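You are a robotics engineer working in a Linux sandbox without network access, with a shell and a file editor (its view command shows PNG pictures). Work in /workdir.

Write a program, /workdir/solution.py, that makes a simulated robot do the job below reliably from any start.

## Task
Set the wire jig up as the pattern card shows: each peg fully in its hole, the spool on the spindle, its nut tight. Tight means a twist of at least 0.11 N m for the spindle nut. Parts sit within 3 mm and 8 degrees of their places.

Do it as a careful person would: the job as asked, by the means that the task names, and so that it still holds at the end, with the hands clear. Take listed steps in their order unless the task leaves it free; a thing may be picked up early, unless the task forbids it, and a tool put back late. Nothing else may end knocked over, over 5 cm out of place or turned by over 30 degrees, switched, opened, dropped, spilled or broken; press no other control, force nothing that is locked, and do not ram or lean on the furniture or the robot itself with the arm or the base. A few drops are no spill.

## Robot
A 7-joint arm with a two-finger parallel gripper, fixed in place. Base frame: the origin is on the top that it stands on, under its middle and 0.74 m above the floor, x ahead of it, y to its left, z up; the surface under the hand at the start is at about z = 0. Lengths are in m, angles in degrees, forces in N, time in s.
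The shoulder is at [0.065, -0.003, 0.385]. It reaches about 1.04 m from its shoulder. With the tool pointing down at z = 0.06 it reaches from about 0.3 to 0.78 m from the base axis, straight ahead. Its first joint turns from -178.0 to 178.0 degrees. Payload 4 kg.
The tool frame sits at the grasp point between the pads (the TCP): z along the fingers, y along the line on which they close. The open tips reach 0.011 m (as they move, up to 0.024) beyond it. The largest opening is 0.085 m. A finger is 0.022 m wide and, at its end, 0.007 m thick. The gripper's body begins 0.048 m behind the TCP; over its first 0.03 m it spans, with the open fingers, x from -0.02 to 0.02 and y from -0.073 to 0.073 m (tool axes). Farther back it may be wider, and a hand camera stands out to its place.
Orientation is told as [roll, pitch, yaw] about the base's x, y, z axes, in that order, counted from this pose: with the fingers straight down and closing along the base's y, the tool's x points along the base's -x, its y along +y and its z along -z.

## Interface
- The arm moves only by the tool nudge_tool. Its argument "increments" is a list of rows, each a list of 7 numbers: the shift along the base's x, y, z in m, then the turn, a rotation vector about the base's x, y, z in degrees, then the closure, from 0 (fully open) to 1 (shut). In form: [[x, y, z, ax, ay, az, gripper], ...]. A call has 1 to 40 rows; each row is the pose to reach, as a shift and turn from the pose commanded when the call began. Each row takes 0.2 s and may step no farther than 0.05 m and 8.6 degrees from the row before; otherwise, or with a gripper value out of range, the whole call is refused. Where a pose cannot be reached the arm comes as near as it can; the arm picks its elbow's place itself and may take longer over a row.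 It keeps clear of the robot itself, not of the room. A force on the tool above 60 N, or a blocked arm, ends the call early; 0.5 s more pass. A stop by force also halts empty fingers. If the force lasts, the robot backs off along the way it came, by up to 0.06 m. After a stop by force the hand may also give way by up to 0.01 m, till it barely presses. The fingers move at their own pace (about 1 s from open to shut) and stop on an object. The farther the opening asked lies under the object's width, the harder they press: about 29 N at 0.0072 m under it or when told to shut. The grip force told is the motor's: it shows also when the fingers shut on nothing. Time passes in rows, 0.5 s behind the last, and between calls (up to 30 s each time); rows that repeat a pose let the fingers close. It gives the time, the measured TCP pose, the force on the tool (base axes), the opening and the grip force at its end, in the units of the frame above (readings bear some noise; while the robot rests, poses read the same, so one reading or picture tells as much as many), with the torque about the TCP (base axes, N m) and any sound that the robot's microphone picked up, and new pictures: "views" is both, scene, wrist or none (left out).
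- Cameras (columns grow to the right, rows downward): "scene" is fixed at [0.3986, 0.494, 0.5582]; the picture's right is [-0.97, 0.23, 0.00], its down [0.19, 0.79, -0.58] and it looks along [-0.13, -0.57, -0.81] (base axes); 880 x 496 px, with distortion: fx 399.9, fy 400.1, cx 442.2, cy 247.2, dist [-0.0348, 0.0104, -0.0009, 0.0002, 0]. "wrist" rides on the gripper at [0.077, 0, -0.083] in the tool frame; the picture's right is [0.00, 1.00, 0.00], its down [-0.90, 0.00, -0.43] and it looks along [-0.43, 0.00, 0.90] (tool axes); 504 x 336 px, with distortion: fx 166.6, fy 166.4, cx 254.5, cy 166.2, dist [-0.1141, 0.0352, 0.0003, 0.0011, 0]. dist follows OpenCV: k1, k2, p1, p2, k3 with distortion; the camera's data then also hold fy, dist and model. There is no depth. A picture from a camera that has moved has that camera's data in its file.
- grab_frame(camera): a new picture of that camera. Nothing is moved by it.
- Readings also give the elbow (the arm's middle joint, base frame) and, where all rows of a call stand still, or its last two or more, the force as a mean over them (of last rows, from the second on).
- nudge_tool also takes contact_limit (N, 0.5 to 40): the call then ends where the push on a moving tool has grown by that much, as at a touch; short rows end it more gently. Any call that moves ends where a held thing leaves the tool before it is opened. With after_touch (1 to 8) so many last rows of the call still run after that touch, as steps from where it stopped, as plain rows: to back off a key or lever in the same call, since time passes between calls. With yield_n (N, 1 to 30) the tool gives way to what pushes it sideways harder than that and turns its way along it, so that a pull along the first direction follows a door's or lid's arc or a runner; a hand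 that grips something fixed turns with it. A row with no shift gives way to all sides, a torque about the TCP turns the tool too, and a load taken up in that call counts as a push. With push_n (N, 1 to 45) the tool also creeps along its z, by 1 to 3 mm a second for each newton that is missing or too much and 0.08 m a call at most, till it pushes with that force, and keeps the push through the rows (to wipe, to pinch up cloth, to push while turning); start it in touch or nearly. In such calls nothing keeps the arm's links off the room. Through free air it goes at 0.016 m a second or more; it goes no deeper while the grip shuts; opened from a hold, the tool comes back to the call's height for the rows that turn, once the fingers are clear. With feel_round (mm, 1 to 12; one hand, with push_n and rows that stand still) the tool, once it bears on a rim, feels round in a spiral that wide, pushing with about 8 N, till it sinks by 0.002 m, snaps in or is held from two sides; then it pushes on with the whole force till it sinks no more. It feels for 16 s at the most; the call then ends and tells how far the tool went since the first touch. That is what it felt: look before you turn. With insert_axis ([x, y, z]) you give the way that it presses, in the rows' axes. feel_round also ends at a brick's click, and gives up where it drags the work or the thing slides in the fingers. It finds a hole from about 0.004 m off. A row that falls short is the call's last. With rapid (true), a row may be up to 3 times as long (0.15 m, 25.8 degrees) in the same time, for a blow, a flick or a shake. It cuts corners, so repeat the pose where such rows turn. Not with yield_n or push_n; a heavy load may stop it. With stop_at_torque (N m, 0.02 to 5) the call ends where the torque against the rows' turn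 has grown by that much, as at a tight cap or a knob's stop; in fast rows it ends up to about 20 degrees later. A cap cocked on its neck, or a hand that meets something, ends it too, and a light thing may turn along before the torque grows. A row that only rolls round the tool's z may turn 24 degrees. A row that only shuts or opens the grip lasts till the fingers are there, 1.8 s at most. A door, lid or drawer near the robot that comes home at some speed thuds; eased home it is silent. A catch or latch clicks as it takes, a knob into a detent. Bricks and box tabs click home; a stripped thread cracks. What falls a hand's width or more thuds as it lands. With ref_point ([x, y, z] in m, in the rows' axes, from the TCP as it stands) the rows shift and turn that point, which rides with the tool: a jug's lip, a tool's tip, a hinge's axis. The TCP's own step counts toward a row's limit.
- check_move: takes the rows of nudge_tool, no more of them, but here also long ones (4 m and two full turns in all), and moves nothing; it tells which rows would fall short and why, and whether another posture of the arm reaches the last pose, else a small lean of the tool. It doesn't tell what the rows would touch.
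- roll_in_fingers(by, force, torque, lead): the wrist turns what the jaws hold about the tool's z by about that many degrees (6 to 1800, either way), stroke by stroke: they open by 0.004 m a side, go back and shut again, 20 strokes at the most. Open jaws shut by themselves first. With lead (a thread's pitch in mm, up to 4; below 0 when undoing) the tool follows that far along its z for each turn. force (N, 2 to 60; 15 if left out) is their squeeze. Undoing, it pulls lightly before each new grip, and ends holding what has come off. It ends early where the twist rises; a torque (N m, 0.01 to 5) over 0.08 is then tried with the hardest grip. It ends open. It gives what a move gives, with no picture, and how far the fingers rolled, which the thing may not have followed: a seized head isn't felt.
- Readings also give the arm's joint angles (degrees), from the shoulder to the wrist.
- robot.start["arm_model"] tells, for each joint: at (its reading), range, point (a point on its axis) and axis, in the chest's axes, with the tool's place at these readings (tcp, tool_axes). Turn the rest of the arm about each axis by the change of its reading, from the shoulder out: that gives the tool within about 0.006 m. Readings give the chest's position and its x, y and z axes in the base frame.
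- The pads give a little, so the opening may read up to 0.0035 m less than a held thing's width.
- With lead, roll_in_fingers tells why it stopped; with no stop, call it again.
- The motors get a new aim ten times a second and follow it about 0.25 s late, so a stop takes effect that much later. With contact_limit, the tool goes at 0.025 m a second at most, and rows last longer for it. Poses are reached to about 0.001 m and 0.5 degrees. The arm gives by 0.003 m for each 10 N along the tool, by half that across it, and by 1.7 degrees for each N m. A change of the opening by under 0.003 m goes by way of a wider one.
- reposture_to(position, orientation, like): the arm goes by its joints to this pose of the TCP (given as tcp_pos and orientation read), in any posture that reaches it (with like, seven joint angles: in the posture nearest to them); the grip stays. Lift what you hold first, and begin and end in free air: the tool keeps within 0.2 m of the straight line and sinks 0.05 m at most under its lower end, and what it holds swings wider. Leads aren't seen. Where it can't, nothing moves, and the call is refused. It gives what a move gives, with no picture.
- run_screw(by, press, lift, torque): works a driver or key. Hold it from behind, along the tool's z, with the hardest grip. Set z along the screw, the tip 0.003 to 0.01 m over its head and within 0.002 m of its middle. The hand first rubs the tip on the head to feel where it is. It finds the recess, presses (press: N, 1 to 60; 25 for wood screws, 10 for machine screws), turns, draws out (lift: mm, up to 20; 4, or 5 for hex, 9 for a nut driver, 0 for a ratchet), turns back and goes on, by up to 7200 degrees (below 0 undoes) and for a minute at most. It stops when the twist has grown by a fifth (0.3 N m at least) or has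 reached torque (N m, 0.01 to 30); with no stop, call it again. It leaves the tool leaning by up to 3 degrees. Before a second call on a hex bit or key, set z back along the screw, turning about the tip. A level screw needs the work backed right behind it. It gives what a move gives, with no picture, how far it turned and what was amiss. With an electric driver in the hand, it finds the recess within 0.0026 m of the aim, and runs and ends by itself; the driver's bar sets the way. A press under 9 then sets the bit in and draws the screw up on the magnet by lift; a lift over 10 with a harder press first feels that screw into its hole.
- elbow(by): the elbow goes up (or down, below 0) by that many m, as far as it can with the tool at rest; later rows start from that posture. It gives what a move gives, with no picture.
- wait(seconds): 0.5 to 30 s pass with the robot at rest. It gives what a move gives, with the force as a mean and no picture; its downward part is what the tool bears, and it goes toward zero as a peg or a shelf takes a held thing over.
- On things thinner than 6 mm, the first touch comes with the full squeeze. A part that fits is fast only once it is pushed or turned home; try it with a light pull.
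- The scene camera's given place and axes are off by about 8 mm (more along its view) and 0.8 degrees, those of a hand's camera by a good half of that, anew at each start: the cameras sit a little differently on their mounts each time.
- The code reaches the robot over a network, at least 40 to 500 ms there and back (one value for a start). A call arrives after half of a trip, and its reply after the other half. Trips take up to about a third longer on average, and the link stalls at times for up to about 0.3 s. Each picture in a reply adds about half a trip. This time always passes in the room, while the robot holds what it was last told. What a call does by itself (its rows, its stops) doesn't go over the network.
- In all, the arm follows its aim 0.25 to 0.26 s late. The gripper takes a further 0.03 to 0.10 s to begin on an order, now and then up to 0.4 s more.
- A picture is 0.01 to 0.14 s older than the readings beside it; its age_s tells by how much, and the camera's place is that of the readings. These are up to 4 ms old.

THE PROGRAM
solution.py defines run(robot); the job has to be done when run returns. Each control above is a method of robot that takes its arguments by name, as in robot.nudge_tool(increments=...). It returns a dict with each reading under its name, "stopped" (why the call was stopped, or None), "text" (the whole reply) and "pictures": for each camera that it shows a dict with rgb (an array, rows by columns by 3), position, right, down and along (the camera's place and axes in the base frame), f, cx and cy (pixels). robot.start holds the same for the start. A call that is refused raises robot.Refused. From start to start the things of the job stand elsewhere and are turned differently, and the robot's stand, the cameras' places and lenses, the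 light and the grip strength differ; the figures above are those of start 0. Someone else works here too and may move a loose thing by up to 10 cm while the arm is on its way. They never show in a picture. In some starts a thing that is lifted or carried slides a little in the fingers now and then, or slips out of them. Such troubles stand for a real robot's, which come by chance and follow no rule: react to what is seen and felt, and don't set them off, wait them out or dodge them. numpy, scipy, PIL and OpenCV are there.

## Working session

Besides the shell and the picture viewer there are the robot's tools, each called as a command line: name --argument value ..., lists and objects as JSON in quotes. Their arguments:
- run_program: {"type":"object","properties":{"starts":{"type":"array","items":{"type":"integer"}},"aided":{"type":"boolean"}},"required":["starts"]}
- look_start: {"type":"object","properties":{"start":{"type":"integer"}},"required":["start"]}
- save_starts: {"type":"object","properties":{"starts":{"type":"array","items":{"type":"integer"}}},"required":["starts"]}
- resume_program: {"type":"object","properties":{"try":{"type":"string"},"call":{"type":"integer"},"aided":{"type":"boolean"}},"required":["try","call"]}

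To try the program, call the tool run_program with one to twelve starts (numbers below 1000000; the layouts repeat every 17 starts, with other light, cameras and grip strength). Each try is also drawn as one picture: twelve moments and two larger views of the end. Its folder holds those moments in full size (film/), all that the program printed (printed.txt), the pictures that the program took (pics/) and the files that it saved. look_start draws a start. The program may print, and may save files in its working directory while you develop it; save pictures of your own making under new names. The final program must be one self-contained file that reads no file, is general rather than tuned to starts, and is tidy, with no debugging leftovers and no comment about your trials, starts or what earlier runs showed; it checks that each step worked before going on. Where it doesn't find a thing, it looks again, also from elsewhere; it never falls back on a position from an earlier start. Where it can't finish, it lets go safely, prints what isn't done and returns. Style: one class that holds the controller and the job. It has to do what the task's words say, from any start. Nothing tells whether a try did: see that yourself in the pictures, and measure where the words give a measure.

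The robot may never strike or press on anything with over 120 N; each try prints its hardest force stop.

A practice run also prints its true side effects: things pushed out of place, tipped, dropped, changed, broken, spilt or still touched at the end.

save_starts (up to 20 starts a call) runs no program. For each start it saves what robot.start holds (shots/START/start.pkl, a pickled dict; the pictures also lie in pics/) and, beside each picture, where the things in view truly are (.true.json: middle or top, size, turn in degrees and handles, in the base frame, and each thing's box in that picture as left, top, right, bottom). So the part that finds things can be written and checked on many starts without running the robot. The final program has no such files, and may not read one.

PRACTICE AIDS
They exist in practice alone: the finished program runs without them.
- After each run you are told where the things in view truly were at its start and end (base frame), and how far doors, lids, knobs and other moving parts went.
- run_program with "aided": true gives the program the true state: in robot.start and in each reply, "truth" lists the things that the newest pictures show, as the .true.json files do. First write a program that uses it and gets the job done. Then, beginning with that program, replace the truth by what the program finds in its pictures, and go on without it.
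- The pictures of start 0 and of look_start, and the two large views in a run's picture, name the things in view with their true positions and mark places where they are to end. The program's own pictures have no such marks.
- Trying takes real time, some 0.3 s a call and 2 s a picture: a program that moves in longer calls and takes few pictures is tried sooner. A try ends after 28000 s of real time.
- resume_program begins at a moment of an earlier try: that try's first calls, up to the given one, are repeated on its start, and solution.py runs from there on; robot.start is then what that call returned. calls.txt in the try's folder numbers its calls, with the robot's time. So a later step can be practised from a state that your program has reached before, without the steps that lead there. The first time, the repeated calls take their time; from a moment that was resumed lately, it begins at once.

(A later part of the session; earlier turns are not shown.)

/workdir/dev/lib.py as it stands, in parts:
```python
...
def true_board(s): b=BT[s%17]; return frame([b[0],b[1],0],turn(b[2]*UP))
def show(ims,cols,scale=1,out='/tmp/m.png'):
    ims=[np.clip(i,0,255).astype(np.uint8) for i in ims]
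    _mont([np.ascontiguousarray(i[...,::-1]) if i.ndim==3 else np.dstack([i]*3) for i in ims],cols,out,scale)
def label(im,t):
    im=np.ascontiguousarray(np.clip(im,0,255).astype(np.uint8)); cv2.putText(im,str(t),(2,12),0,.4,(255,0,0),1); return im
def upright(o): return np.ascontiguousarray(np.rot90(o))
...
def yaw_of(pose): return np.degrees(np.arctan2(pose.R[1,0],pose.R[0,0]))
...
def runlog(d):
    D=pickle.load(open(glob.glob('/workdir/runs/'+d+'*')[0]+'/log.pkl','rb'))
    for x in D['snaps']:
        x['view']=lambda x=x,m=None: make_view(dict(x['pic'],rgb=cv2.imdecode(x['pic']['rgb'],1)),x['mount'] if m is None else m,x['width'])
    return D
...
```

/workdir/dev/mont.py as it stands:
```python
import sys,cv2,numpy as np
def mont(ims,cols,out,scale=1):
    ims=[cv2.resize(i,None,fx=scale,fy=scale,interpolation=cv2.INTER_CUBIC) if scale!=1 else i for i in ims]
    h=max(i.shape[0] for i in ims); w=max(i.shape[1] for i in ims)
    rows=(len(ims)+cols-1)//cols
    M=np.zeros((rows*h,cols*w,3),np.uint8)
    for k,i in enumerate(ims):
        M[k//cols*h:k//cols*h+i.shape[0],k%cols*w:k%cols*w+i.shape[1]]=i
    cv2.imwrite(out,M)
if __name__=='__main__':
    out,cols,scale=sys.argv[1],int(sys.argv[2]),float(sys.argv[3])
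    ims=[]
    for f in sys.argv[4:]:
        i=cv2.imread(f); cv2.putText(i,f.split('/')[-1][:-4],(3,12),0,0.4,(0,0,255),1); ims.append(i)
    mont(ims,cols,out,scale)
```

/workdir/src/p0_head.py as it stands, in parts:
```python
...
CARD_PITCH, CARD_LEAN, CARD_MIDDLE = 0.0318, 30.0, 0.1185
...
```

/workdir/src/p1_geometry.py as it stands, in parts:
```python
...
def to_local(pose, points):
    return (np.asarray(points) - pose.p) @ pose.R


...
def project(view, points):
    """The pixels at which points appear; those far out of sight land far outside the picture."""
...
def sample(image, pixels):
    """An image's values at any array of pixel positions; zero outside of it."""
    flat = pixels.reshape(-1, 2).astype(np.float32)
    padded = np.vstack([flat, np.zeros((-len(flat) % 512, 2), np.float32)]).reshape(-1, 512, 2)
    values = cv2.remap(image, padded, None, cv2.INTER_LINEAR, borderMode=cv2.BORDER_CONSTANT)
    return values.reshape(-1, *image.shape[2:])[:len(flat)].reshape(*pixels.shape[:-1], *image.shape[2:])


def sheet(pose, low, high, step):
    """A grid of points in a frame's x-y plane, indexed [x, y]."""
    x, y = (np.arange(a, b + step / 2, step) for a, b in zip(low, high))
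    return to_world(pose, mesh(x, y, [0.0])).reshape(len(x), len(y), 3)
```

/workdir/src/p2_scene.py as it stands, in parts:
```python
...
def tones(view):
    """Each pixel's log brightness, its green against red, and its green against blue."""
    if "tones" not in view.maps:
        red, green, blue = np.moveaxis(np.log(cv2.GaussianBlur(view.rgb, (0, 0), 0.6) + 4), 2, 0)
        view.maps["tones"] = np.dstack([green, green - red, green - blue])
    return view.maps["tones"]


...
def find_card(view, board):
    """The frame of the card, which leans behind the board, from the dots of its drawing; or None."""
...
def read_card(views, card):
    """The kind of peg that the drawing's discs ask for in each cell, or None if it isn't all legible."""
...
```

```bash
cd /workdir; cat src/p5_motion.py
```

```text
# ---------------------------------------------------------------- the robot and its job

class Setback(Exception):
    """A step did not work; the job goes on from a fresh look."""


class JigSetter:
    def __init__(self, robot):
        self.robot, self.reading = robot, robot.start
        self.aim = self.measured()              # the pose last commanded
        self.doubt = 1.0                        # variance of that, in units of the arm's own scatter
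        self.opening = WIDE
        self.mount = np.zeros(9)
        self.board = self.card = self.jig = self.held = None
        self.loose, self.slots = [], []
        self.clutter = 0.045                    # the height up to which something unseen may stand
        model = robot.start["arm_model"]
        chest = frame(robot.start["chest position"], np.transpose(robot.start["chest axes"]))
        joints = to_world(chest, model["point"])
        self.arm = Record(at=np.array(model["at"]), limits=np.transpose(model["range"]), joints=joints,
                          axes=unit(np.array(model["axis"]) @ chest.R.T), tool=self.measured())
        self.shoulder = np.array([*joints[0, :2], joints[1, 2]])
        self.upper_arm, self.forearm = (np.linalg.norm(joints[k + 2] - joints[k]) for k in (1, 3))
        self.hand_length = np.linalg.norm(self.arm.tool.p - joints[5])

    # ------------------------------------------------------------ the arm

    def measured(self):
        orientation = Rotation.from_euler("xyz", self.reading["orientation"], degrees=True)
        return frame(self.reading["tcp_pos"], orientation.as_matrix() @ TOOL_DOWN)

    def posture(self, pose):
        """The elbow-up joint angles that reach a pose with some room to spare, or None."""
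        wrist = pose.p - self.hand_length * pose.R[:, 2] - self.shoulder
        span, a, b = np.linalg.norm(wrist), self.upper_arm, self.forearm
        bend = np.degrees(np.arccos(np.clip((span ** 2 - a * a - b * b) / (2 * a * b), -1, 1)))
        if not 14 < bend < 141:
            return None
        lean = angle(wrist, UP) - np.degrees(np.arcsin(b * np.sin(np.radians(bend)) / span))
        heading = np.degrees(np.arctan2(wrist[1], wrist[0]))
        M = (turn(heading * UP) @ turn([0, lean + bend, 0])).T @ pose.R * [-1, -1, 1]
        fold = angle(M[:, 2], UP)
        first, last = -np.degrees([np.arctan2(M[1, 2], M[0, 2]), np.arctan2(M[2, 1], -M[2, 0])])
        if abs(first) > 110:
            first, fold, last = first % 360 - 180, -fold, last % 360 - 180
        if abs(fold) > 110 or abs(last) > 160 or abs(self.polar(pose)[5]) > 155:
            return None
        angles = np.array([heading, lean, 0.0, bend, first, fold, last])
        return angles.tolist() if self.arm_clear(angles) else None

    def skeleton(self, angles):
        """The joints' places and axes, and the tool's pose, at the given joint angles."""
        moved, joints, axes = frame(np.zeros(3), np.eye(3)), [], []
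        for joint, axis, change in zip(self.arm.joints, self.arm.axes, angles - self.arm.at):
            joints.append(to_world(moved, joint))
            axes.append(moved.R @ axis)
            moved.R = moved.R @ turn(axis * change)
            moved.p = joints[-1] - moved.R @ joint
        return np.array(joints), np.array(axes), frame(to_world(moved, self.arm.tool.p), moved.R @ self.arm.tool.R)

    def arm_clear(self, angles):
        """Whether joint angles are within range and keep the links off the card and the walls."""
        if np.any(angles < self.arm.limits[0] + 3) or np.any(angles > self.arm.limits[1] - 3):
            return False
        joints = self.skeleton(angles)[0]
        line = np.vstack([np.linspace(joints[k], joints[k + 2], 12) for k in (1, 3)])
        solids = stand_solids()[2:] + (self.background() if self.board else [])
        return clearance(line[2:], solids, far=0.1) > LINK_RADIUS

    def track(self, poses, angles=None):
        """The joint angles after following poses with the least motion; None if that won't do."""
        angles = np.array(angles or self.reading["joint angles"], float)
        for pose in poses:
            for _ in range(3):
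                joints, axes, tool = self.skeleton(angles)
                jacobian = np.hstack([np.cross(axes, tool.p - joints), axes]).T
                error = np.r_[pose.p - tool.p, np.radians(turn_between(tool.R, pose.R))]
                angles += np.degrees(jacobian.T @ np.linalg.solve(jacobian @ jacobian.T + 1e-4 * np.eye(6), error))
            if np.linalg.norm(error) > 0.003 or not self.arm_clear(angles):
                return None
        return angles.tolist()

    def polar(self, pose):
        """Radius, heading, height, two tilts and spin; the spin is 0 with the camera outward."""
        x, y, _ = pose.p - self.shoulder
        heading = np.degrees(np.arctan2(y, x))
        R = turn(-heading * UP) @ pose.R
        tilt = unit(np.cross(-UP, R[:, 2])) * angle(-UP, R[:, 2])
        camera_side = turn(-tilt) @ R[:, 0]
        return np.array([np.hypot(x, y), heading, pose.p[2], *tilt[:2],
                         np.degrees(np.arctan2(camera_side[1], camera_side[0]))])

    def from_polar(self, values):
        radius, heading, height, tilt_x, tilt_y, spin = values
        outward = turn(heading * UP)
        return frame(self.shoulder * [1, 1, 0] + outward[:, 0] * radius + height * UP,
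                     outward @ turn([tilt_x, tilt_y, 0]) @ turn(spin * UP) * [1, -1, -1])

    def background(self):
        """The walls and the card or, until that is found, all the room where it may stand."""
        card = card_solid(self.card) if self.card else box(self.board, (-0.35, 0.13, 0), (0.35, WALLS[1], 0.27))
        return wall_solids(self.board) + [card]

    def fixtures(self):
        if not self.board:
            return []
        return board_solids(self.board) + self.background() + (jig_solids(self.jig) if self.jig else [])

    def seated(self, slot):
        return Record(kind=slot.kind, p=to_world(self.jig, slot.place), axis=-self.jig.R[:, 2], margin=0.002, score=1.0)

    def fitted(self):
        return [self.seated(slot) for slot in self.slots if slot.filled]

    def obstacles(self, but=None):
        parts = [part for part in self.loose + self.fitted() if part is not but and part.score > 0.4]
        return stand_solids() + self.fixtures() + [s for part in parts for s in part_solids(part, part.margin)]

    def surroundings(self):
        """The obstacles, and a layer over the bench that the hand stays out of while it travels."""
        return self.obstacles() + [box(frame(np.zeros(3), np.eye(3)), (-2, -2, -1), (2, 2, self.clutter))]

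    def room(self, pose, solids):
        """The clearance of the hand as it is now, and of the part that it carries, at a pose."""
        points = hand_points(round(self.reading["gripper_width"], 3)) + ((part_points(self.held),) if self.held else ())
        return clearance(to_world(pose, np.vstack(points)), solids)

    def rows(self, poses):
        closure = float(np.clip(1 - self.opening / WIDE, 0, 1))
        return [[*map(float, pose.p - self.aim.p), *map(float, turn_between(self.aim.R, pose.R)), closure]
                for pose in poses]

    def send(self, poses, **options):
        """Runs poses as the rows of one call and keeps track of the pose commanded."""
        self.reading = self.robot.nudge_tool(increments=self.rows(poses), **options)
        stopped, now = self.reading["stopped"], self.measured()
        if stopped and "row's line" in stopped:
            way = unit(poses[-1].p - self.aim.p)
            self.aim, self.doubt = frame(self.aim.p + way * (way @ (now.p - self.aim.p)), self.aim.R), self.doubt + 0.3
        elif stopped:
            self.aim, self.doubt = now, 0.3
        elif "push_n" in options:
            self.aim, self.doubt = now, 50.0
        else:
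            self.aim = poses[-1]
        if self.held and not self.gripping(self.held):
            kind, self.held = self.held.kind, None
            raise Setback(f"the {kind} left the fingers")
        return stopped

    def gripping(self, grip):
        return -0.006 < self.reading["gripper_width"] - grip.width < 0.003

    def settle(self):
        """In free air the measured pose tells where the commanded one lies."""
        now, self.doubt = self.measured(), self.doubt + 0.01
        gain = self.doubt / (self.doubt + 1)
        self.aim = frame(self.aim.p + gain * (now.p - self.aim.p),
                         turn(gain * turn_between(self.aim.R, now.R)) @ self.aim.R)
        self.doubt *= 1 - gain

    def line(self, p, step=0.012, **options):
        """Moves straight to a place; returns why it stopped early, or None."""
        step = max(step, np.linalg.norm(p - self.aim.p) / 39)
        return self.send(between(self.aim, frame(p, self.aim.R), step), **options)

    def set_fingers(self, opening):
        self.opening = float(np.clip(opening, 0, WIDE))
        self.send([self.aim])

    def route(self, goal, height):
        """The poses of three legs: up to a height (if not above it), round the base, and down to the goal."""
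        start, end = self.polar(self.aim), self.polar(goal)
        corners = [v + max(height - v[2], 0) * np.array([-0.3 * (v[0] > 0.68), 0, 1, 0, 0, 0]) for v in (start, end)]
        dense = [self.from_polar(values) for values in np.linspace(*corners, 9)]
        count = int(np.ceil(8 * max(rows_needed(a, b) for a, b in zip(dense, dense[1:]))))
        return (between(self.aim, dense[0]) if height > start[2] else [],
                [self.from_polar(values) for values in np.linspace(*corners, count + 1)[1:]],
                between(dense[-1], goal) if height > end[2] else [])

    def route_clear(self, poses, solids):
        """Whether the hand keeps its distance on a route; it may come closer where the ends do."""
        ends = [(self.room(end, solids), end.p) for end in (self.aim, poses[-1])]
        halfway = [frame((a.p + b.p) / 2, b.R) for a, b in zip([self.aim] + poses, poses)]
        return all(self.room(pose, solids) + 0.002 > min([0.02] + [room + 0.15 * np.linalg.norm(pose.p - p) for room, p in ends])
                   for pose in poses + halfway)

    def clear_route(self, goal):
        """The lowest clear route, as poses before and after a change of posture (or None); else None."""
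        solids = self.surroundings()
        routes = [self.route(goal, height) for height in (0.0, 0.10, 0.13, 0.17, 0.22, 0.28, 0.34)]
        for rise, sweep, fall in routes:
            angles = self.route_clear(rise + sweep + fall, solids) and self.track(rise + sweep + fall)
            if angles and abs(angles[4]) < 130 and abs(angles[6]) < 166:
                return rise + sweep + fall, None, []
        for rise, sweep, fall in routes[3:]:
            first, last = self.track(rise), self.posture(goal)
            last = last and self.track(fall[::-1] + sweep[-1:], last)
            if first and last and all(map(self.arm_clear, np.linspace(first, last, 12))):
                swing = [self.skeleton(angles)[2] for angles in np.linspace(first, last, 24)]
                if min(pose.p[2] for pose in swing) > 0.15 and self.route_clear(rise + swing + sweep[-1:] + fall, solids):
                    return rise, (sweep[-1], last), fall
        return None

    def follow(self, poses):
        """Runs a route in as few calls as the rows' limits allow; tells whether it got there."""
        while poses:
            count = 1
            while count < min(40, len(poses)) and np.linalg.norm(turn_between(self.aim.R, poses[count].R)) < 100:
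                count += 1
            if self.send(poses[:count]):
                return False
            poses = poses[count:]
        self.settle()
        return True

    def reposture(self, pose, angles):
        """Takes a pose in free air by way of the joints, in the posture nearest to the given angles."""
        orientation = Rotation.from_matrix(pose.R @ TOOL_DOWN).as_euler("xyz", degrees=True)
        try:
            self.reading = self.robot.reposture_to(position=pose.p.tolist(), orientation=orientation.tolist(), like=angles)
        except self.robot.Refused:
            return False
        self.aim, self.doubt = (self.measured(), 1.0) if self.reading["stopped"] else (pose, 0.0)
        return not self.reading["stopped"]

    def unwind(self, spin=0.0):
        """Rises above the card's height and takes the arm's plain posture in front of the board."""
        self.line(self.aim.p + UP * np.clip(HIGH - self.aim.p[2], 0, 0.12), step=0.04)
        middle = to_world(self.board, [0, -0.08, 0]) if self.board else self.aim.p
        for place in (self.aim.p, middle):
            radius, heading = self.polar(frame(place, self.aim.R))[:2]
            home = self.from_polar([np.clip(radius, 0.38, 0.55), heading, HIGH, 0, 0, spin])
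            if self.track(between(self.aim, frame(home.p, self.aim.R))):
                self.line(home.p, step=0.04)
        return self.reposture(home, self.posture(home))

    def travel(self, goal):
        """Goes to a pose in free air; tells whether it got there."""
        if abs(self.reading["joint angles"][2]) > 20:
            self.reading = self.robot.elbow(by=0.3)
        for attempt in range(2):
            legs = self.clear_route(goal)
            if legs and self.follow(legs[0]) and (not legs[1] or self.reposture(*legs[1]) and self.follow(legs[2])):
                return True
            if attempt or not self.unwind(self.polar(goal)[5]):
                break
        return False

    # ------------------------------------------------------------ looking

    def snap(self):
        picture = self.robot.grab_frame(camera="wrist")["pictures"]["wrist"]
        return make_view(picture, self.mount, self.reading["gripper_width"])

    def viewpoints(self, target, distances, spots, slants, unlike=(), axis=-UP):
        """Poses that show a target at one of the picture's spots, the handiest first.

        The line of sight keeps within `slants` of the axis and differs from those in `unlike`.
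        """
        now, heading = self.polar(self.aim), self.polar(frame(target, self.aim.R))[1]
        settings = [now[3:]] + [(tilt * np.cos(a), tilt * np.sin(a), spin) for tilt in (0, 15, 30, 45)
                                for a in np.radians(range(0, 360 if tilt else 1, 45)) for spin in range(-135, 136, 27)]
        options = []
        for setting in settings:
            R = self.from_polar([0, heading, 0, *setting]).R
            effort = np.linalg.norm(setting - now[3:]) / 60 + np.hypot(*setting[:2]) / 100
            for ahead, aside in spots:
                ray = R @ unit(np.array([-np.tan(np.radians(ahead)), np.tan(np.radians(aside)), 1]))
                novelty = min([angle(ray, other) for other in unlike], default=60)
                if slants[0] <= angle(ray, axis) <= slants[1] and novelty > 22:
                    options += [(effort - min(novelty, 55) / 20 + 3 * distance / distances[0],
                                 target - ray * distance - R @ CAMERA, R) for distance in distances]
        solids, screens = self.surroundings(), [solid for solid in self.fixtures() if gap_to(solid, target) > 0.002]
        for _, p, R in sorted(options, key=lambda option: option[0]):
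            pose = frame(p, R)
            if (self.posture(pose) and not hidden(to_world(pose, CAMERA), target, screens)
                    and self.room(pose, solids) > 0.018):
                yield pose

    def reach(self, poses):
        """Travels to the first of a few poses that it can get to, and returns that pose or None."""
        return next((pose for pose in islice(poses, 3) if self.travel(pose)), None)

    def looks(self, target, count, distances, spots, slants, axis=-UP):
        """Yields pictures of a target from up to `count` different sides."""
        rays = []
        while len(rays) < count and self.reach(self.viewpoints(target, distances, spots, slants, rays, axis)):
            view = self.snap()
            rays.append(unit(target - view.p))
            yield view
```

```bash
cd /workdir; cat src/p6_job.py
```

```text
    def find_fixtures(self):
        """Finds the board, the jig and the card, calibrates the hand camera and reads the pattern."""
        overview = [make_view(self.robot.start["pictures"]["scene"])]
        self.board = find_board(overview)
        self.unwind(90 * np.sign(self.polar(self.aim)[5]))
        for heading in (0, 45, -45):
            if not self.board and self.travel(self.from_polar([0.4, heading, HIGH, 0, 0, 0])):
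                overview.append(self.snap())
                self.board = find_board(overview[1:])
        if not self.board:
            raise Setback("the parts board was not found")
        overview = list(self.looks(self.board.p, 2, (0.42,), [(7, 0), (0, 0)], (0, 30)))
        self.board = find_board(overview, self.board) or self.board
        self.search_jig(overview)
        pattern, card_view = self.read_pattern()
        self.calibrate()
        self.board = find_board([remount(view, self.mount) for view in overview], self.board) or self.board
        self.card = find_card(remount(card_view, self.mount), self.board) or self.card
        self.slots = make_slots(pattern)

    def read_pattern(self):
        """Reads the card from one side after another until two pictures agree."""
        guess, patterns = card_frame(self.board, -0.07, 0.22, 0), []
        for view in self.looks(guess.p, 6, (0.30, 0.34), [(0, 0), (8, 0)], (0, 35), -guess.R[:, 2]):
            card = find_card(view, self.board)
            pattern = card and read_card([view], card)
            if pattern and pattern in patterns:
                self.card = card
                return pattern, view
            patterns.append(pattern)
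        raise Setback("the pattern card could not be read")

    def screens(self):
        """The things that may hide holes of the jig from the camera."""
        parts = self.fitted() + ([self.carried()] if self.held else [])
        return stand_solids()[:1] + [solid for part in parts for solid in part_solids(part)]

    def search_jig(self, views=()):
        """Finds the jig anywhere near the board, from high up."""
        for view in chain(views, self.looks(self.board.p, 4, (0.38, 0.42), [(7, 0), (0, 0)], (0, 35))):
            found = find_jig(view, raised(self.board, UP * (BOARD_TOP + JIG_HEIGHT)), 0.3, range(0, 360, 5))
            if found:
                self.jig = found[0]
                return
        raise Setback("the jig was not found")

    def jig_sightings(self, count, slants, first=()):
        """Yields sightings of the jig's holes in close pictures, and keeps its frame up to date."""
        for view in chain(first, self.looks(self.jig.p + UP * 0.001, count, (0.16, 0.18, 0.2), [(8, 0)], slants)):
            found = find_jig(view, self.jig, 0.02, [0], self.screens())
            if found:
                self.jig = found[0]
                yield found[1]

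    def locate_jig(self, first=()):
        """Measures the jig anew, in the given pictures or in new ones."""
        for _ in range(2):
            if next(self.jig_sightings(2, (0, 30), first), None):
                return
            self.search_jig()
            first = ()
        raise Setback("the jig could not be measured")

    def calibrate(self):
        """Fits the hand camera's mount and lens to the jig's holes, seen from several sides."""
        for _ in range(3):
            sightings = list(self.jig_sightings(1, (0, 12))) + list(self.jig_sightings(4, (25, 42)))
            if len(sightings) >= 3:
                jig, mount, _ = fit_dots(sightings, self.jig, self.mount)
                sightings = [(view, *measure_dots(view, jig, JIG_PITCH, 0.0045)) for view, _, _ in sightings]
                if min(len(places) for _, places, _ in sightings) >= 14:
                    jig, mount, errors = fit_dots(sightings, jig, mount)
                    if max(errors) < 0.6:
                        self.jig, self.mount = jig, mount
                        return
            self.search_jig()
        raise Setback("the hand camera could not be calibrated")

    def supports(self):
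        return board_solids(self.board) + jig_solids(self.jig)

    def backdrops(self):
        """The things whose colours could be taken for those of a part."""
        fitted = [solid for part in self.fitted() for solid in part_solids(part)]
        return self.background() + jig_solids(self.jig)[:2] + stand_solids()[:2] + fitted

    def survey(self, wide=False):
        """Looks the bench over for loose parts."""
        self.set_fingers(WIDE)
        low, high = ((-0.62, -0.36), (0.66, 0.36)) if wide else ((-0.47, -0.30), (0.47, 0.24))
        columns = np.linspace(-0.48, 0.48, 7) if wide else np.linspace(-0.30, 0.30, 5)
        columns *= -np.sign(to_local(self.board, self.aim.p)[0] + 1e-9)
        views = []
        for x, y in [(x, -0.20 if wide else -0.12) for x in columns] + [(x, 0.09) for x in columns[::-1]]:
            views += self.looks(to_world(self.board, [x, y, 0.04]), 1, (0.24, 0.28, 0.33), [(0, 0), (10, 0)], (0, 35))
        self.loose = spot_parts(views, self.board, low, high, self.backdrops(), self.supports())
        self.clutter = 0.030

    def inspect(self, rough):
        """Measures a part and its neighbours from close by; returns the part, or None if it is not there."""
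        self.set_fingers(WIDE)
        spots = [(22, 0), (18, 30), (18, -30), (-8, 28), (-8, -28), (0, 0)]
        views = list(self.looks(rough.p, 3, (0.125, 0.145, 0.17, 0.2), spots, (15, 48)))
        self.loose = [part for part in self.loose if part is not rough]
        if len(views) < 2:
            return None
        patch, measured = frame(rough.p * [1, 1, 0], np.eye(3)), []
        for guess in spot_parts(views, patch, (-0.08, -0.08), (0.08, 0.08), self.backdrops(), self.supports()):
            if np.linalg.norm(guess.p - rough.p) < 0.055:
                part = fit_part(guess, views, self.supports(), self.backdrops())
                if part.score > 0.55 and not any(overlap(part, other) for other in measured):
                    measured.append(part)
        self.loose = measured + [old for old in self.loose if not any(
            PAINT[old.kind] == PAINT[part.kind] and np.linalg.norm(old.p - part.p) < 0.02 for part in measured)]
        same = [part for part in measured if part.kind == rough.kind]
        return min(same, key=lambda part: np.linalg.norm(part.p - rough.p), default=None)

    # ------------------------------------------------------------ planning

    def open_spots(self, kind):
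        """The empty slots for a kind of part, placed in the base frame."""
        slots = [slot for slot in self.slots if slot.kind == kind and not slot.filled]
        for slot in slots:
            slot.p, slot.R = to_world(self.jig, slot.place), self.jig.R
        return slots

    def rest_spots(self, part):
        """A free and handy place on the table where a part can be laid or stood for another grip."""
        places = to_world(self.board, mesh(np.arange(-0.3, 0.31, 0.02), (-0.15, -0.18, -0.21), [0.015]))
        free = np.min([gap_to(solid, places) for solid in self.obstacles(but=part)], axis=0)
        span = np.linalg.norm((places - self.shoulder)[:, :2], axis=1)
        place = places[np.argmax(np.minimum(free, 0.07) - 0.15 * np.abs(span - 0.5)
                                 - 0.02 * np.linalg.norm(places - part.p, axis=1))] * [1, 1, 0]
        ways = [(True, width_of(part.kind) / 2), (False, SHAPES[part.kind][-1][2])]
        return [Record(name=None, p=place + UP * floor, R=np.eye(3), lying=lying, floor=floor, entry=0.0, rest=0.0, spare=0.0)
                for lying, floor in (ways if part.kind in PEGS else ways[::-1])]

    def placings(self, held, spot, solids):
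        """Yields hand poses that bring a held part home to a spot, the handiest first."""
        lean, short = lean_for(held, spot), max(overreach(held, held.p, spot), 0)
        if abs(lean) > (8 if spot.rest else 62) or short > spot.spare + 0.003:
            return
        up, spin = spot.R[:, 2], self.polar(self.aim)[5]
        turns = [spot.R @ turn(yaw * UP) @ TOOL_DOWN @ turn([0, lean, 0]) for yaw in range(0, 360, 15)]
        poses = sorted((frame(spot.p - R @ held.p, R) for R in turns), key=lambda pose: abs(self.polar(pose)[5] - spin))
        tight = []
        for pose in poses:
            room = min(fits(raised(pose, up * (short + lift)), held.width + 2 * SIDE_GAP, solids) + gain
                       for lift, gain in ((0.004, 0), (0.02, 0), (0, 0.004)))
            if room > 0.003 and self.posture(pose) and self.posture(raised(pose, up * self.hover(spot))):
                if room > 0.0045:
                    yield pose
                else:
                    tight.append(pose)
        yield from tight

    def hover(self, spot):
        """How far above its place a carried part is clear of the pegs and the spindle."""
        return spot.entry + 0.032 if spot.name else 0.065

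    def plan_pick(self, part, spot):
        """The best grip on a part with which it can be taken to a spot, or None."""
        solids, spin = self.obstacles(but=part), self.polar(self.aim)[5]
        nearby = [solid for solid in solids if gap_to(solid, part.p) < 0.06]
        options = []
        for R, skew in hand_turns(part, awkward=spot.lying):
            grip = grip_for(part, R, skew)
            lean, tilt = abs(lean_for(grip, spot)), angle(R[:, 2], -UP)
            if lean < (1 if spot.rest else 62) and grip.opening < WIDE:
                cost = ((lean / 20) ** 2 + (tilt / 22) ** 2 + 8 * abs(R[2, 1]) + abs(skew) / 4 + 6 * grip.by_ends
                        + abs(self.polar(frame(part.p, R))[5] - spin) / 120)
                options.append((cost, R, grip))
        plans, placeable = [], {}
        for cost, R, grip in sorted(options, key=lambda option: option[0]):
            place = self.posture(frame(part.p - R[:, 2] * 0.02, R)) and best_place(grip, part, R, spot, nearby)
            if not place:
                continue
            grip.p, way = place[1], unit(UP - R[:, 1] * R[2, 1])
            grip.pose = frame(part.p - R @ grip.p, R)
            grip.above = raised(grip.pose, way * max(0.075 - part.p[2], 0.045) / way[2])
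            room = [fits(raised(grip.pose, way * lift), grip.opening, solids) for lift in (0, 0.008, 0.02, 0.04)]
            if min(room) < 0.0008 or not self.posture(grip.pose) or not self.posture(grip.above):
                continue
            key = tuple(np.round(np.r_[grip.p * 500, grip.axis * 20, lean_for(grip, spot)]))
            if key not in placeable:
                placeable[key] = next(self.placings(grip, spot, solids), None)
            if placeable[key]:
                plans.append((cost - place[0] - 300 * min(*room[1:], 0.008), grip))
                if len(plans) == 20:
                    break
        return min(plans, key=lambda plan: plan[0])[1] if plans else None

    # ------------------------------------------------------------ handling

    def carried(self):
        """The held part in the base frame."""
        hand = self.measured()
        return Record(kind=self.held.kind, p=to_world(hand, self.held.p), axis=hand.R @ self.held.axis)

    def touch(self, goal, slow, force=3.0):
        """Goes straight on until it bears on something, the last stretch slowly; tells how far short it is."""
        way, length = unit(goal - self.aim.p), np.linalg.norm(goal - self.aim.p)
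        left = np.r_[np.linspace(length, slow, 10)[1:] if length > slow else [], np.linspace(min(slow, length), 0, int(slow / 0.002) + 2)[1:]]
        self.send([frame(goal - way * rest, self.aim.R) for rest in left], contact_limit=force)
        return (goal - self.measured().p) @ way

    def pick(self, part, grip):
        """Grips a part as planned and lifts it."""
        self.set_fingers(grip.opening)
        if not self.travel(grip.above):
            raise Setback(f"no way to the {part.kind}")
        if seen_at(part, [self.snap()], self.backdrops()) < 0.3:
            raise Setback(f"the {part.kind} is no longer where it was")
        if self.touch(grip.pose.p, 0.008) > 0.003:
            raise Setback(f"the fingers met something beside the {part.kind}")
        self.set_fingers(0)
        if not self.gripping(grip):
            raise Setback(f"the fingers missed the {part.kind}")
        grip.p[::2] = to_local(self.measured(), part.p)[::2]
        self.held, self.loose = grip, [other for other in self.loose if other is not part]
        self.line(grip.above.p)

    def let_go(self, up, distance):
        """Opens the fingers a little and draws them back."""
        width, self.held = self.held.width, None
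        self.set_fingers(width + 2 * SIDE_GAP)
        self.line(self.aim.p + up * distance)
        self.settle()

    def bring(self, spot):
        """Carries the held part over a spot; returns the hand's pose for setting it down, or None."""
        lift = spot.R[:, 2] * self.hover(spot)
        above = self.reach(raised(pose, lift) for pose in self.placings(self.held, spot, self.obstacles()))
        return above and raised(above, -lift)

    def set_down(self):
        """Puts the held part on a free place of the table."""
        for spot in self.rest_spots(self.carried()):
            pose = self.bring(spot)
            if pose:
                self.touch(pose.p - UP * 0.006, 0.014, force=2.0)
                break
        else:
            self.touch(self.aim.p - UP * min(self.aim.p[2], 0.3), 0.02)
        part = self.carried()
        self.loose.append(Record(kind=part.kind, p=part.p, axis=part.axis, margin=0.011, score=1.0))
        self.let_go(UP, 0.06)

    def insert(self, slot):
        """Feels the held part into a slot and keeps hold of it; tells whether it is in."""
        for spiral in (3, 5, 7):
            pose = None
            for _ in range(3):
                self.open_spots(slot.kind)
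                planned, pose = slot.p, self.bring(slot)
                if not pose:
                    return False
                hand = self.aim
                self.locate_jig([self.snap()])
                self.open_spots(slot.kind)
                if self.aim is not hand:
                    pose = self.bring(slot)
                    break
                if np.linalg.norm(slot.p - planned) < 0.004:
                    break
            if not pose:
                return False
            down, home = -slot.R[:, 2], slot.p - self.aim.R @ self.held.p
            self.line(home - down * (slot.entry + 0.012), contact_limit=3.0)
            self.settle()
            self.touch(home + down * 0.004, slot.entry + 0.012)
            for feeling in (False, True):
                if feeling:
                    self.send([self.aim] * 3, push_n=8, feel_round=spiral, insert_axis=down.tolist())
                if (home - self.measured().p) @ down < slot.rest + min((slot.entry - slot.rest) / 2, 0.006):
                    return True
            self.line(home - down * self.hover(slot))
            self.settle()
        return False

    def screw_down(self):
        """Runs the nut down the spindle until it is tight; tells whether it got there."""
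        self.held = None
        for _ in range(6):
            self.reading = self.robot.roll_in_fingers(by=1800, lead=NUT_LEAD, torque=NUT_TORQUE)
            if self.reading["stopped"]:
                break
        tight = "torque" in (self.reading["stopped"] or "")
        self.aim, self.doubt, self.opening = self.measured(), 1.0, self.reading["gripper_width"]
        self.line(self.aim.p + self.jig.R[:, 2] * 0.04)
        return tight

    def press_home(self, slot):
        """Presses on a fitted part from above; tells whether its top is where it should be."""
        opening, up = 0.024 * (slot.kind == "spool"), self.jig.R[:, 2]
        top = to_world(self.jig, slot.place) + up * (fingertip(opening) - SHAPES[slot.kind][0][1])
        self.set_fingers(opening)
        spin = self.polar(self.aim)[5]
        poses = [frame(top + up * 0.03, self.jig.R @ turn(yaw * UP) @ TOOL_DOWN) for yaw in range(0, 360, 10)]
        poses.sort(key=lambda pose: abs(self.polar(pose)[5] - spin))
        solids = self.obstacles()
        if not self.reach(pose for pose in poses if self.posture(pose) and self.room(raised(pose, -up * 0.02), solids) > 0.004):
            return False
        proud = self.touch(top - up * 0.005, 0.02, force=6.0) - 0.005
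        self.line(top + up * 0.03)
        self.settle()
        return abs(proud) < 0.0025

    def fit(self, part):
        """Takes a measured part to its slot or, where no grip allows that, sets it down in a better way."""
        for spot in self.open_spots(part.kind) + self.rest_spots(part)[:1 if part.kind in PEGS else 2]:
            grip = self.plan_pick(part, spot)
            if grip:
                break
        else:
            part.score = 0.41
            return
        self.pick(part, grip)
        if not spot.name or not self.insert(spot):
            self.set_down()
            return
        if spot.kind == "nut":
            tight = self.screw_down()
        else:
            tight = True
            self.let_go(spot.R[:, 2], 0.04)
        spot.filled = True
        spot.filled = self.press_home(spot) and tight
        if not spot.filled:
            raise Setback(f"{spot.name}: it does not sit as it should")

    def recover(self):
        """Gets the hand empty and clear of the parts."""
        if self.held:
            self.line(self.aim.p + UP * np.clip(0.1 - self.aim.p[2], 0, 0.06))
            self.set_down()
        self.set_fingers(min(self.reading["gripper_width"] + 0.01, WIDE))
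        self.line(self.aim.p + UP * np.clip(0.13 - self.aim.p[2], 0, 0.12))

    # ------------------------------------------------------------ the job

    def work(self):
        self.find_fixtures()
        self.survey()
        misses = 0
        for _ in range(50):
            empty = [slot.kind for slot in self.slots if not slot.filled]
            if not empty:
                break
            kinds = set(empty) & set(PEGS) or empty[:1]
            candidates = [part for part in self.loose if part.kind in kinds]
            try:
                if candidates:
                    part = self.inspect(max(candidates, key=lambda part: part.score))
                    if part:
                        self.fit(part)
                        misses = 0
                elif misses < 3:
                    self.survey(wide=misses > 0)
                    misses += 1
                else:
                    break
            except Setback as setback:
                print(f"Trying again: {setback}.")
                self.recover()

    def run(self):
        try:
            self.work()
        except (Setback, self.robot.Refused) as trouble:
            print(f"Giving up: {trouble}.")
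        self.recover()
        undone = [slot.name for slot in self.slots if not slot.filled] if self.slots else ["everything"]
        print("Not done: " + "; ".join(undone) if undone else "The jig is set up as the card shows.")


def run(robot):
    JigSetter(robot).run()
```

```bash
cd /workdir; cat dev/lib.py dev/trace.py; cat mk.sh; for s in 53 54 59; do echo == $s; cat runs/012_start$s/log.txt; cat runs/012_start$s/printed.txt; done
```

```text
import sys,pickle,glob,json,time,os
import numpy as np
sys.path.insert(0,'/workdir/dev')
from mont import mont as _mont
np.set_printoptions(precision=3,suppress=True,linewidth=200)
exec(''.join(open(f).read() for f in sorted(glob.glob('/workdir/src/p[0-9]*.py'))))
BT={0:(.478,.144,-135),1:(.478,.144,-135),2:(.443,.109,-135),3:(.49,.064,180),4:(.513,.18,-135),5:(.513,.18,-135),6:(.407,.144,-135),7:(.61,.236,0),8:(.44,-.136,180),9:(.44,.214,180),10:(.407,.215,-135),11:(.49,.164,180),12:(.61,.236,0),13:(.443,.25,-135),14:(.44,.214,180),15:(.478,.144,-135),16:(.61,.236,0)}
def true_board(s): b=BT[s%17]; return frame([b[0],b[1],0],turn(b[2]*UP))
def show(ims,cols,scale=1,out='/tmp/m.png'):
    ims=[np.clip(i,0,255).astype(np.uint8) for i in ims]
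    _mont([np.ascontiguousarray(i[...,::-1]) if i.ndim==3 else np.dstack([i]*3) for i in ims],cols,out,scale)
def label(im,t):
    im=np.ascontiguousarray(np.clip(im,0,255).astype(np.uint8)); cv2.putText(im,str(t),(2,12),0,.4,(255,0,0),1); return im
def upright(o): return np.ascontiguousarray(np.rot90(o))
RUNS={int(d.split('start')[1]):d for d in sorted(glob.glob('/workdir/runs/00[789]_*'))}
def load(s): return pickle.load(open(RUNS[s]+'/log.pkl','rb'))
def views(D,tag,mount=np.zeros(9)): return [make_view(x['pic'],mount,x['width']) for x in D['log'] if x['tag']==tag and x['cam']=='wrist']
def truth(D,name): return [t for x in D['log'] for t in x['truth'] if t['name']==name]
def yaw_of(pose): return np.degrees(np.arctan2(pose.R[1,0],pose.R[0,0]))
def wrap(a): return (a+180)%360-180
CAL=pickle.load(open('/workdir/dev/cal.pkl','rb')) if os.path.exists('/workdir/dev/cal.pkl') else {}
def part_sets(s,D=None):
    D=D or load(s); m=CAL[s]['mount']; tags=[]
    for x in D['log']:
        if isinstance(x['tag'],tuple) and x['tag'] not in tags: tags.append(x['tag'])
    for tag in tags:
        ts=[t for x in D['log'] if x['tag']==tag for t in x['truth'] if np.linalg.norm(np.array(t['centre'])-tag[1])<.002]
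        yield tag,(ts[0] if len(ts)>=3 else None),views(D,tag,m)
def crop(v,p,half=.03,n=150,img=None):
    c=project(v,p); r=half/np.linalg.norm(v.p-p)*166/max(to_local(v,p)[2]/np.linalg.norm(v.p-p),.3)**1.3
    M=np.array([[n/2/r,0,n/2-c[0]*n/2/r],[0,n/2/r,n/2-c[1]*n/2/r]])
    return cv2.warpAffine(v.rgb if img is None else img,M,(n,n),flags=cv2.INTER_CUBIC),M
NAMES={'copper spool':'spool','spindle nut':'nut'}
def true_parts(D,tags=('high','survey','scene','card')):
    out=[]
    for x in D['log']:
        if x['tag'] in tags:
            for t in x['truth']:
                n=NAMES.get(t['name'],t['name'])
                if n in SHAPES and not any(o['kind']==n and np.linalg.norm(o['c']-t['centre'])<.004 for o in out): out.append(dict(kind=n,c=np.array(t['centre']),tilt=t['tilt'],yaw=t['yaw']))
    return out
def env(s):
    c=CAL[s]; b=c['board']
    back=[card_solid(c['card'])]+jig_solids(c['jig'])[:2]+stand_solids()[:2]+wall_solids(b)
    return b,back,board_solids(b)+jig_solids(c['jig'])
def centre_of(p):
    sh=SHAPES[p.kind]; return p.p+p.axis*(sh[0][1]+sh[-1][2])/2
def draw(v,part,half=.03,n=150):
    im,M=crop(v,part.p,half,n); im=np.ascontiguousarray(np.clip(im,0,255).astype(np.uint8))
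    for piece in SHAPES[part.kind]:
        for u in project(v,outline(piece,v.p,part.p[None],part.axis[None])[0]).reshape(-1,2):
            x,y=M@[*u,1]
            if 0<=x<n-1 and 0<=y<n-1: im[int(round(y)),int(round(x))]=(255,0,255)
    return im
def runlog(d):
    D=pickle.load(open(glob.glob('/workdir/runs/'+d+'*')[0]+'/log.pkl','rb'))
    for x in D['snaps']:
        x['view']=lambda x=x,m=None: make_view(dict(x['pic'],rgb=cv2.imdecode(x['pic']['rgb'],1)),x['mount'] if m is None else m,x['width'])
    return D
def rebuilt(D,start=18):
    J=JigSetter(Record(start=pickle.load(open('/workdir/dev/parts.pkl','rb'))[start]['start']))
    J.board,J.card,J.jig,J.mount,J.slots=[D[k] for k in('board','card','jig','mount','slots')]; J.clutter=.03
    return J


import pickle, time, traceback
LOG=open('log.txt','w')
np.set_printoptions(precision=4,suppress=True,linewidth=200)
def P(*a): print(*[str(x).replace('np.float64','') for x in a],file=LOG,flush=True)
def mm(v): return np.round(np.array(v)*1000,1)
NAMES={'copper spool':'spool','spindle nut':'nut'}
def run(robot):
    J=JigSetter(robot); t0=time.time(); snaps=[]; stack=[]; last={'truth':[]}
    def centre(p): sh=SHAPES[p.kind]; return p.p+p.axis*(sh[0][1]+sh[-1][2])/2
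    def versus(p):
        T=[t for t in last['truth'] or [] if NAMES.get(t['name'],t['name'])==p.kind]
        if not T: return '-'
        t=min(T,key=lambda t:np.linalg.norm(centre(p)-t['centre']))
        return 'err %s tilt %.0f/%s'%(mm(centre(p)-t['centre']),angle(p.axis,-UP),t['tilt'])
    def brief(x):
        if isinstance(x,Record):
            if hasattr(x,'name'): return str(x.name or ('lying' if x.lying else 'standing'))
            if hasattr(x,'kind'): return '%s%s %.2f'%(x.kind,mm(x.p),getattr(x,'score',0))
            if hasattr(x,'R'): return 'pose%s%s'%(mm(x.p),np.round(J.polar(x)[3:]))
        if isinstance(x,float): return '%.4f'%x
        return str(x)[:60] if isinstance(x,(str,bool,int,np.bool_,type(None))) else '.'
    def wrap(name):
        f=getattr(J,name)
        def g(*a,**k):
            stack.append(name); t=time.time()
            P(' '*len(stack)+'>',name,*[brief(x) for x in a],'@%.0f/%.0f'%(J.reading['clock'],t-t0))
            try: r=f(*a,**k)
            except Setback as e: P(' '*len(stack)+'!',name,e); stack.pop(); raise
            extra=''
            if name=='inspect' and r: extra=versus(r)
            if name=='pick': extra='held %s pitch %.0f w %.4f'%(mm(J.held.p),pitch_of(J.held.axis),J.reading['gripper_width'])
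            if name=='survey': extra=' '.join('%s%.2f'%(p.kind[0],p.score) for p in J.loose)
            if name in('calibrate','locate_jig','search_jig'):
                T=[t for t in last['truth'] or [] if t['name']=='wire jig']
                extra='%s %s'%(mm(J.jig.p),T and mm(to_world(J.jig,[.0335,0,0])-T[0]['centre']))+(str(np.round(J.mount*[1e3,1e3,1e3,1,1,1,100,1,1],1)) if name=='calibrate' else '')
            if name=='touch': extra='F %s'%J.reading['ft_force']
            if name=='find_fixtures': extra=[s.name[0]+s.name[-2:] for s in J.slots]
            if r is not None or extra: P(' '*len(stack)+'<',name,brief(r),extra,'%.0fs'%(time.time()-t))
            stack.pop(); return r
        setattr(J,name,g)
    for n in 'find_fixtures read_pattern search_jig locate_jig calibrate survey inspect plan_pick pick touch set_down insert screw_down press_home recover unwind bring check_jig regrasp'.split():
        if hasattr(J,n): wrap(n)
    def tool(name):
        f=getattr(robot,name)
        def g(**k):
            r=f(**k)
            if name=='grab_frame':
                last['truth']=r.get('truth'); pic=dict(r['pictures'][k['camera']])
                pic['rgb']=cv2.imencode('.png',np.asarray(pic['rgb'],np.uint8))[1]
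                snaps.append(dict(stack=list(stack),cam=k['camera'],pic=pic,truth=r.get('truth'),width=J.reading['gripper_width'],hand=J.measured(),held=J.held and Record(**vars(J.held)),jig=J.jig,mount=J.mount,filled=[s.filled for s in J.slots],clock=J.reading['clock']))
                if J.held: P(' '*len(stack),'  snap',len(snaps)-1,'in hand',versus(J.carried()))
                elif stack[-1:]==['pick']: P(' '*len(stack),'  snap',len(snaps)-1)
            elif name!='nudge_tool' or 'push_n' in k or (r['stopped'] and "row's line" not in r['stopped']):
                P(' '*len(stack),'  *',name,{a:b for a,b in k.items() if a in('feel_round','by')},mm(r['tcp_pos']),'F',r['ft_force'],'q',np.round(r['joint angles']),r['stopped'],*[(a,b) for a,b in r.items() if a not in robot.start and a not in('truth',"joints allow a turn about the tool's z of")])
            return r
        setattr(robot,name,g)
    for n in('nudge_tool','grab_frame','reposture_to','elbow','roll_in_fingers'): tool(n)
    global seen_at
    sa=seen_at
    def seen_at(*a):
        r=sa(*a); P(' '*len(stack),'  seen_at %.2f'%r,a[0].kind); return r
    try: J.run()
    except Exception: print(traceback.format_exc()[-500:]); P(traceback.format_exc())
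    P('END',J.reading['clock'],round(time.time()-t0))
    pickle.dump(dict(snaps=snaps,board=J.board,card=J.card,jig=J.jig,mount=J.mount,slots=J.slots),open('log.pkl','wb'))
#!/bin/bash
cd /workdir; cat src/p[0-9]*.py $@ > solution.py; python -m py_compile solution.py && wc -l solution.py
== 53
 > find_fixtures @0/0
  > unwind 90.0000 @0/4
     * reposture_to {} [397.5 174.6 379.9] F [0.1, 0.5, 0.0] q [28. 12.  0. 98. -0. 70. 90.] None
  < unwind True  9s
  > search_jig . @14/27
  < search_jig None [378.5  76.1  32.9] [-3.5  0.9 -2.5] 9s
  > read_pattern @14/36
     * elbow {'by': 0.3} [549.7   6.3 327.9] F [-0.8, -0.2, -0.7] q [ 32.  20.  21. 107.  28.  41.  48.] None ('out of reach, approached as far as the arm can', 'row 1')
  ! read_pattern the pattern card could not be read
 ! find_fixtures the pattern card could not be read
 > recover @27/75
END 32.9 79
Giving up: the pattern card could not be read.
Not done: everything
== 54
 > find_fixtures @0/0
  > unwind -90.0000 @0/2
     * reposture_to {} [488.2 144.1 380.1] F [0.9, 0.8, 0.5] q [ 20.  21.   2.  85.  -0.  74. -89.] None
  < unwind True  6s
  > search_jig . @10/18
  < search_jig None [441.3 225.2  26.6] [ 3.9 -1.5 -2.6] 2s
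  > read_pattern @10/20
     * elbow {'by': 0.3} [640.1  -0.8 271.1] F [0.9, 0.7, 0.4] q [  21.   55.   20.   53.   11.   86. -134.] None ('out of reach, approached as far as the arm can', 'row 1')
     * reposture_to {} [526.5  -6.1 279.7] F [-0.5, -0.2, 0.1] q [ 26.  31.  -2. 111.  59.  57. 138.] None
     * reposture_to {} [584.7 -24.4 289.8] F [0.4, -0.9, -0.3] q [18. 52.  0. 63. 36. 94. 13.] None
  ! read_pattern the pattern card could not be read
 ! find_fixtures the pattern card could not be read
 > recover @46/79
END 51.5 83
Giving up: the pattern card could not be read.
Not done: everything
== 59
 > find_fixtures @0/0
  > unwind -90.0000 @0/6
     * reposture_to {} [447.6 -78.1 380.3] F [0.2, 0.0, -0.1] q [-12.  14.  -1.  96.   0.  71. -90.] None
  < unwind True  5s
  > search_jig . @11/22
  < search_jig None [376.3 -13.9  36. ] [-2.7 -6.8  4. ] 8s
  > read_pattern @11/30
  ! read_pattern the pattern card could not be read
 ! find_fixtures the pattern card could not be read
 > recover @33/99
END 37.9 103
Giving up: the pattern card could not be read.
Not done: everything
```

```bash
cd /workdir; cat > /tmp/a.py <<'E'
exec(open('/workdir/dev/lib.py').read())
ims=[]
for s in (53,54,59):
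    D=runlog('012_start%d'%s); b=D['board']; tb=true_board(s)
    print(s,b.p,yaw_of(b),tb.p,yaw_of(tb))
    for x in D['snaps']:
        if 'read_pattern' in x['stack']:
            v=x['view'](); c=find_card(v,b); p=c and read_card([v],c)
            print('  ',to_local(b,v.p),c and (to_local(b,c.p),),p and len(p))
            ims.append(label(v.rgb,'%d %s %s'%(s,bool(c),p and len(p))))
show(ims,4,0.9)
E
python /tmp/a.py
```

```text
53 [0.438 0.111 0.   ] -135.6 [0.443 0.109 0.   ] -135.0
   [-0.066  0.071  0.377] (array([-0.117,  0.236,  0.117]),) None
   [-0.085 -0.016  0.302] (array([-0.116,  0.236,  0.115]),) 9
54 [0.496 0.064 0.   ] 180.0 [0.49  0.064 0.   ] 180.0
   [-0.114  0.079  0.38 ] (array([-0.043,  0.246,  0.116]),) None
   [0.065 0.054 0.328] (array([-0.073,  0.248,  0.118]),) 9
   [-0.162  0.004  0.304] (array([-0.038,  0.243,  0.114]),) 9
59 [ 0.436 -0.144  0.   ] 180.0 [ 0.44  -0.136  0.   ] 180.0
   [-0.054  0.072  0.378] (array([-0.073,  0.196,  0.125]),) None
   [-0.203  0.056  0.332] (array([-0.077,  0.196,  0.125]),) 10
   [-0.064 -0.017  0.302] (array([-0.047,  0.185,  0.116]),) 9
```

View /tmp/m.png

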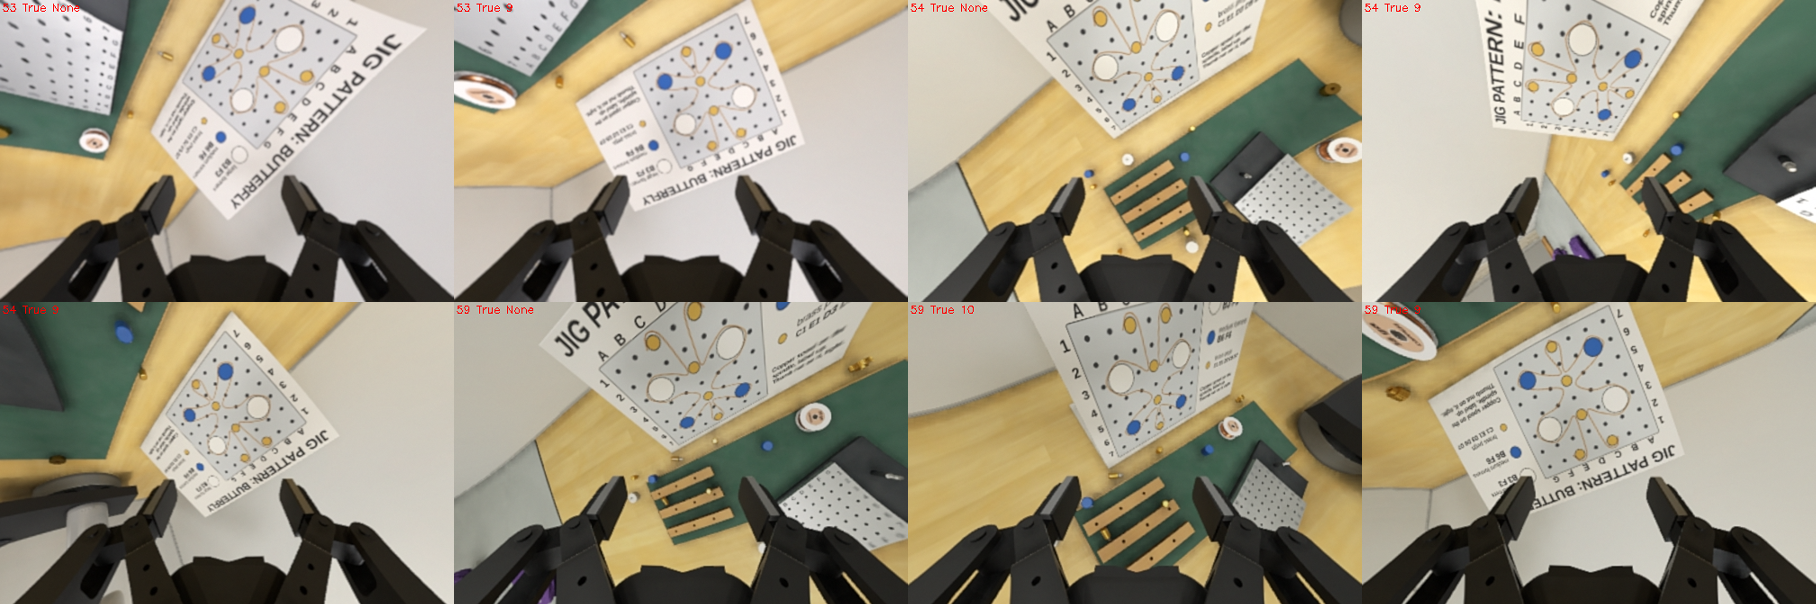

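```bash
cd /workdir; cat > /tmp/a.py <<'E'
exec(open('/workdir/dev/lib.py').read())
ims=[]
for s in (53,54,59,56):
    D=runlog('012_start%d'%s); b=D['board']; tb=true_board(s)
    for x in D['snaps']:
        if 'read_pattern' in x['stack']:
            v=x['view'](); c=find_card(v,b); p=c and read_card([v],c)
            if not c: continue
            pts=sheet(c,(-5.5*CARD_PITCH,)*2,(5.5*CARD_PITCH,)*2,CARD_PITCH/30)
            im=sample(v.rgb,project(v,pts))
            ims.append(label(upright(im),'%d %s %s'%(s,bool(c),p and len(p))))
            if p and len(p)==9:
                lv=sample(tones(v)[...,0],project(v,pts))
                px=np.median(lv[:,75:255],axis=1); py=np.median(lv[75:255],axis=0)
                f=lambda q,a,b:(a+np.argmin(q[a:b]-ndimage.gaussian_filter1d(q,5)[a:b]))/30-5.5
                print(s,f(px,45,70),f(px,260,285),f(py,45,70),f(py,260,285))
                print(np.round(px[45:75:2]-px[70],2),np.round(px[256:286:2]-px[260],2))
show(ims,5,1)
E
python /tmp/a.py
```

```text
53 -3.5666666666666664 3.5666666666666664 -4.0 3.5666666666666664
[ 0.04 -0.   -0.    0.03  0.06  0.03 -0.06 -0.06 -0.01  0.01  0.01  0.01  0.   -0.   -0.01] [-0.01 -0.01  0.    0.01  0.02  0.02  0.01 -0.02 -0.05 -0.01  0.06  0.1   0.1   0.1   0.09]
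54 -3.7333333333333334 3.966666666666667 -3.5666666666666664 3.5666666666666664
[-0.18 -0.18 -0.18 -0.18 -0.17 -0.14 -0.1  -0.05 -0.02  0.    0.01  0.01  0.   -0.01 -0.04] [-0.03 -0.01  0.    0.    0.    0.    0.01  0.01  0.01  0.01  0.01  0.02  0.02  0.01  0.  ]
54 -3.5666666666666664 3.5666666666666664 -3.5666666666666664 3.5999999999999996
[ 0.08  0.02  0.03  0.07  0.09  0.04 -0.09 -0.07  0.01  0.01  0.01  0.    0.   -0.01 -0.01] [-0.   -0.    0.    0.    0.01  0.01 -0.01 -0.03 -0.04 -0.02  0.03  0.07  0.08  0.09  0.08]
59 -3.5666666666666664 3.5999999999999996 -3.6 3.5666666666666664
[ 0.05  0.02  0.01  0.04  0.06  0.03 -0.11 -0.08  0.    0.01  0.    0.    0.   -0.   -0.01] [-0.03 -0.02  0.    0.01  0.01  0.01  0.01 -0.02 -0.09 -0.05  0.06  0.08  0.08  0.08  0.08]
56 -3.5666666666666664 3.5666666666666664 -3.5666666666666664 3.5999999999999996
[ 0.06  0.03 -0.    0.06  0.07  0.07 -0.12 -0.08  0.01  0.01  0.01  0.01  0.01 -0.   -0.  ] [-0.01 -0.    0.    0.01  0.01  0.01 -0.   -0.03 -0.06 -0.03  0.03  0.07  0.07  0.07  0.07]
56 -3.5666666666666664 3.5999999999999996 -3.5666666666666664 3.5999999999999996
[ 0.04  0.04  0.01  0.04  0.07  0.06 -0.14 -0.08  0.01  0.01  0.01  0.01  0.01 -0.   -0.01] [-0.01 -0.    0.    0.01  0.02  0.02  0.02  0.01  0.    0.01  0.04  0.07  0.08  0.08  0.08]
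```

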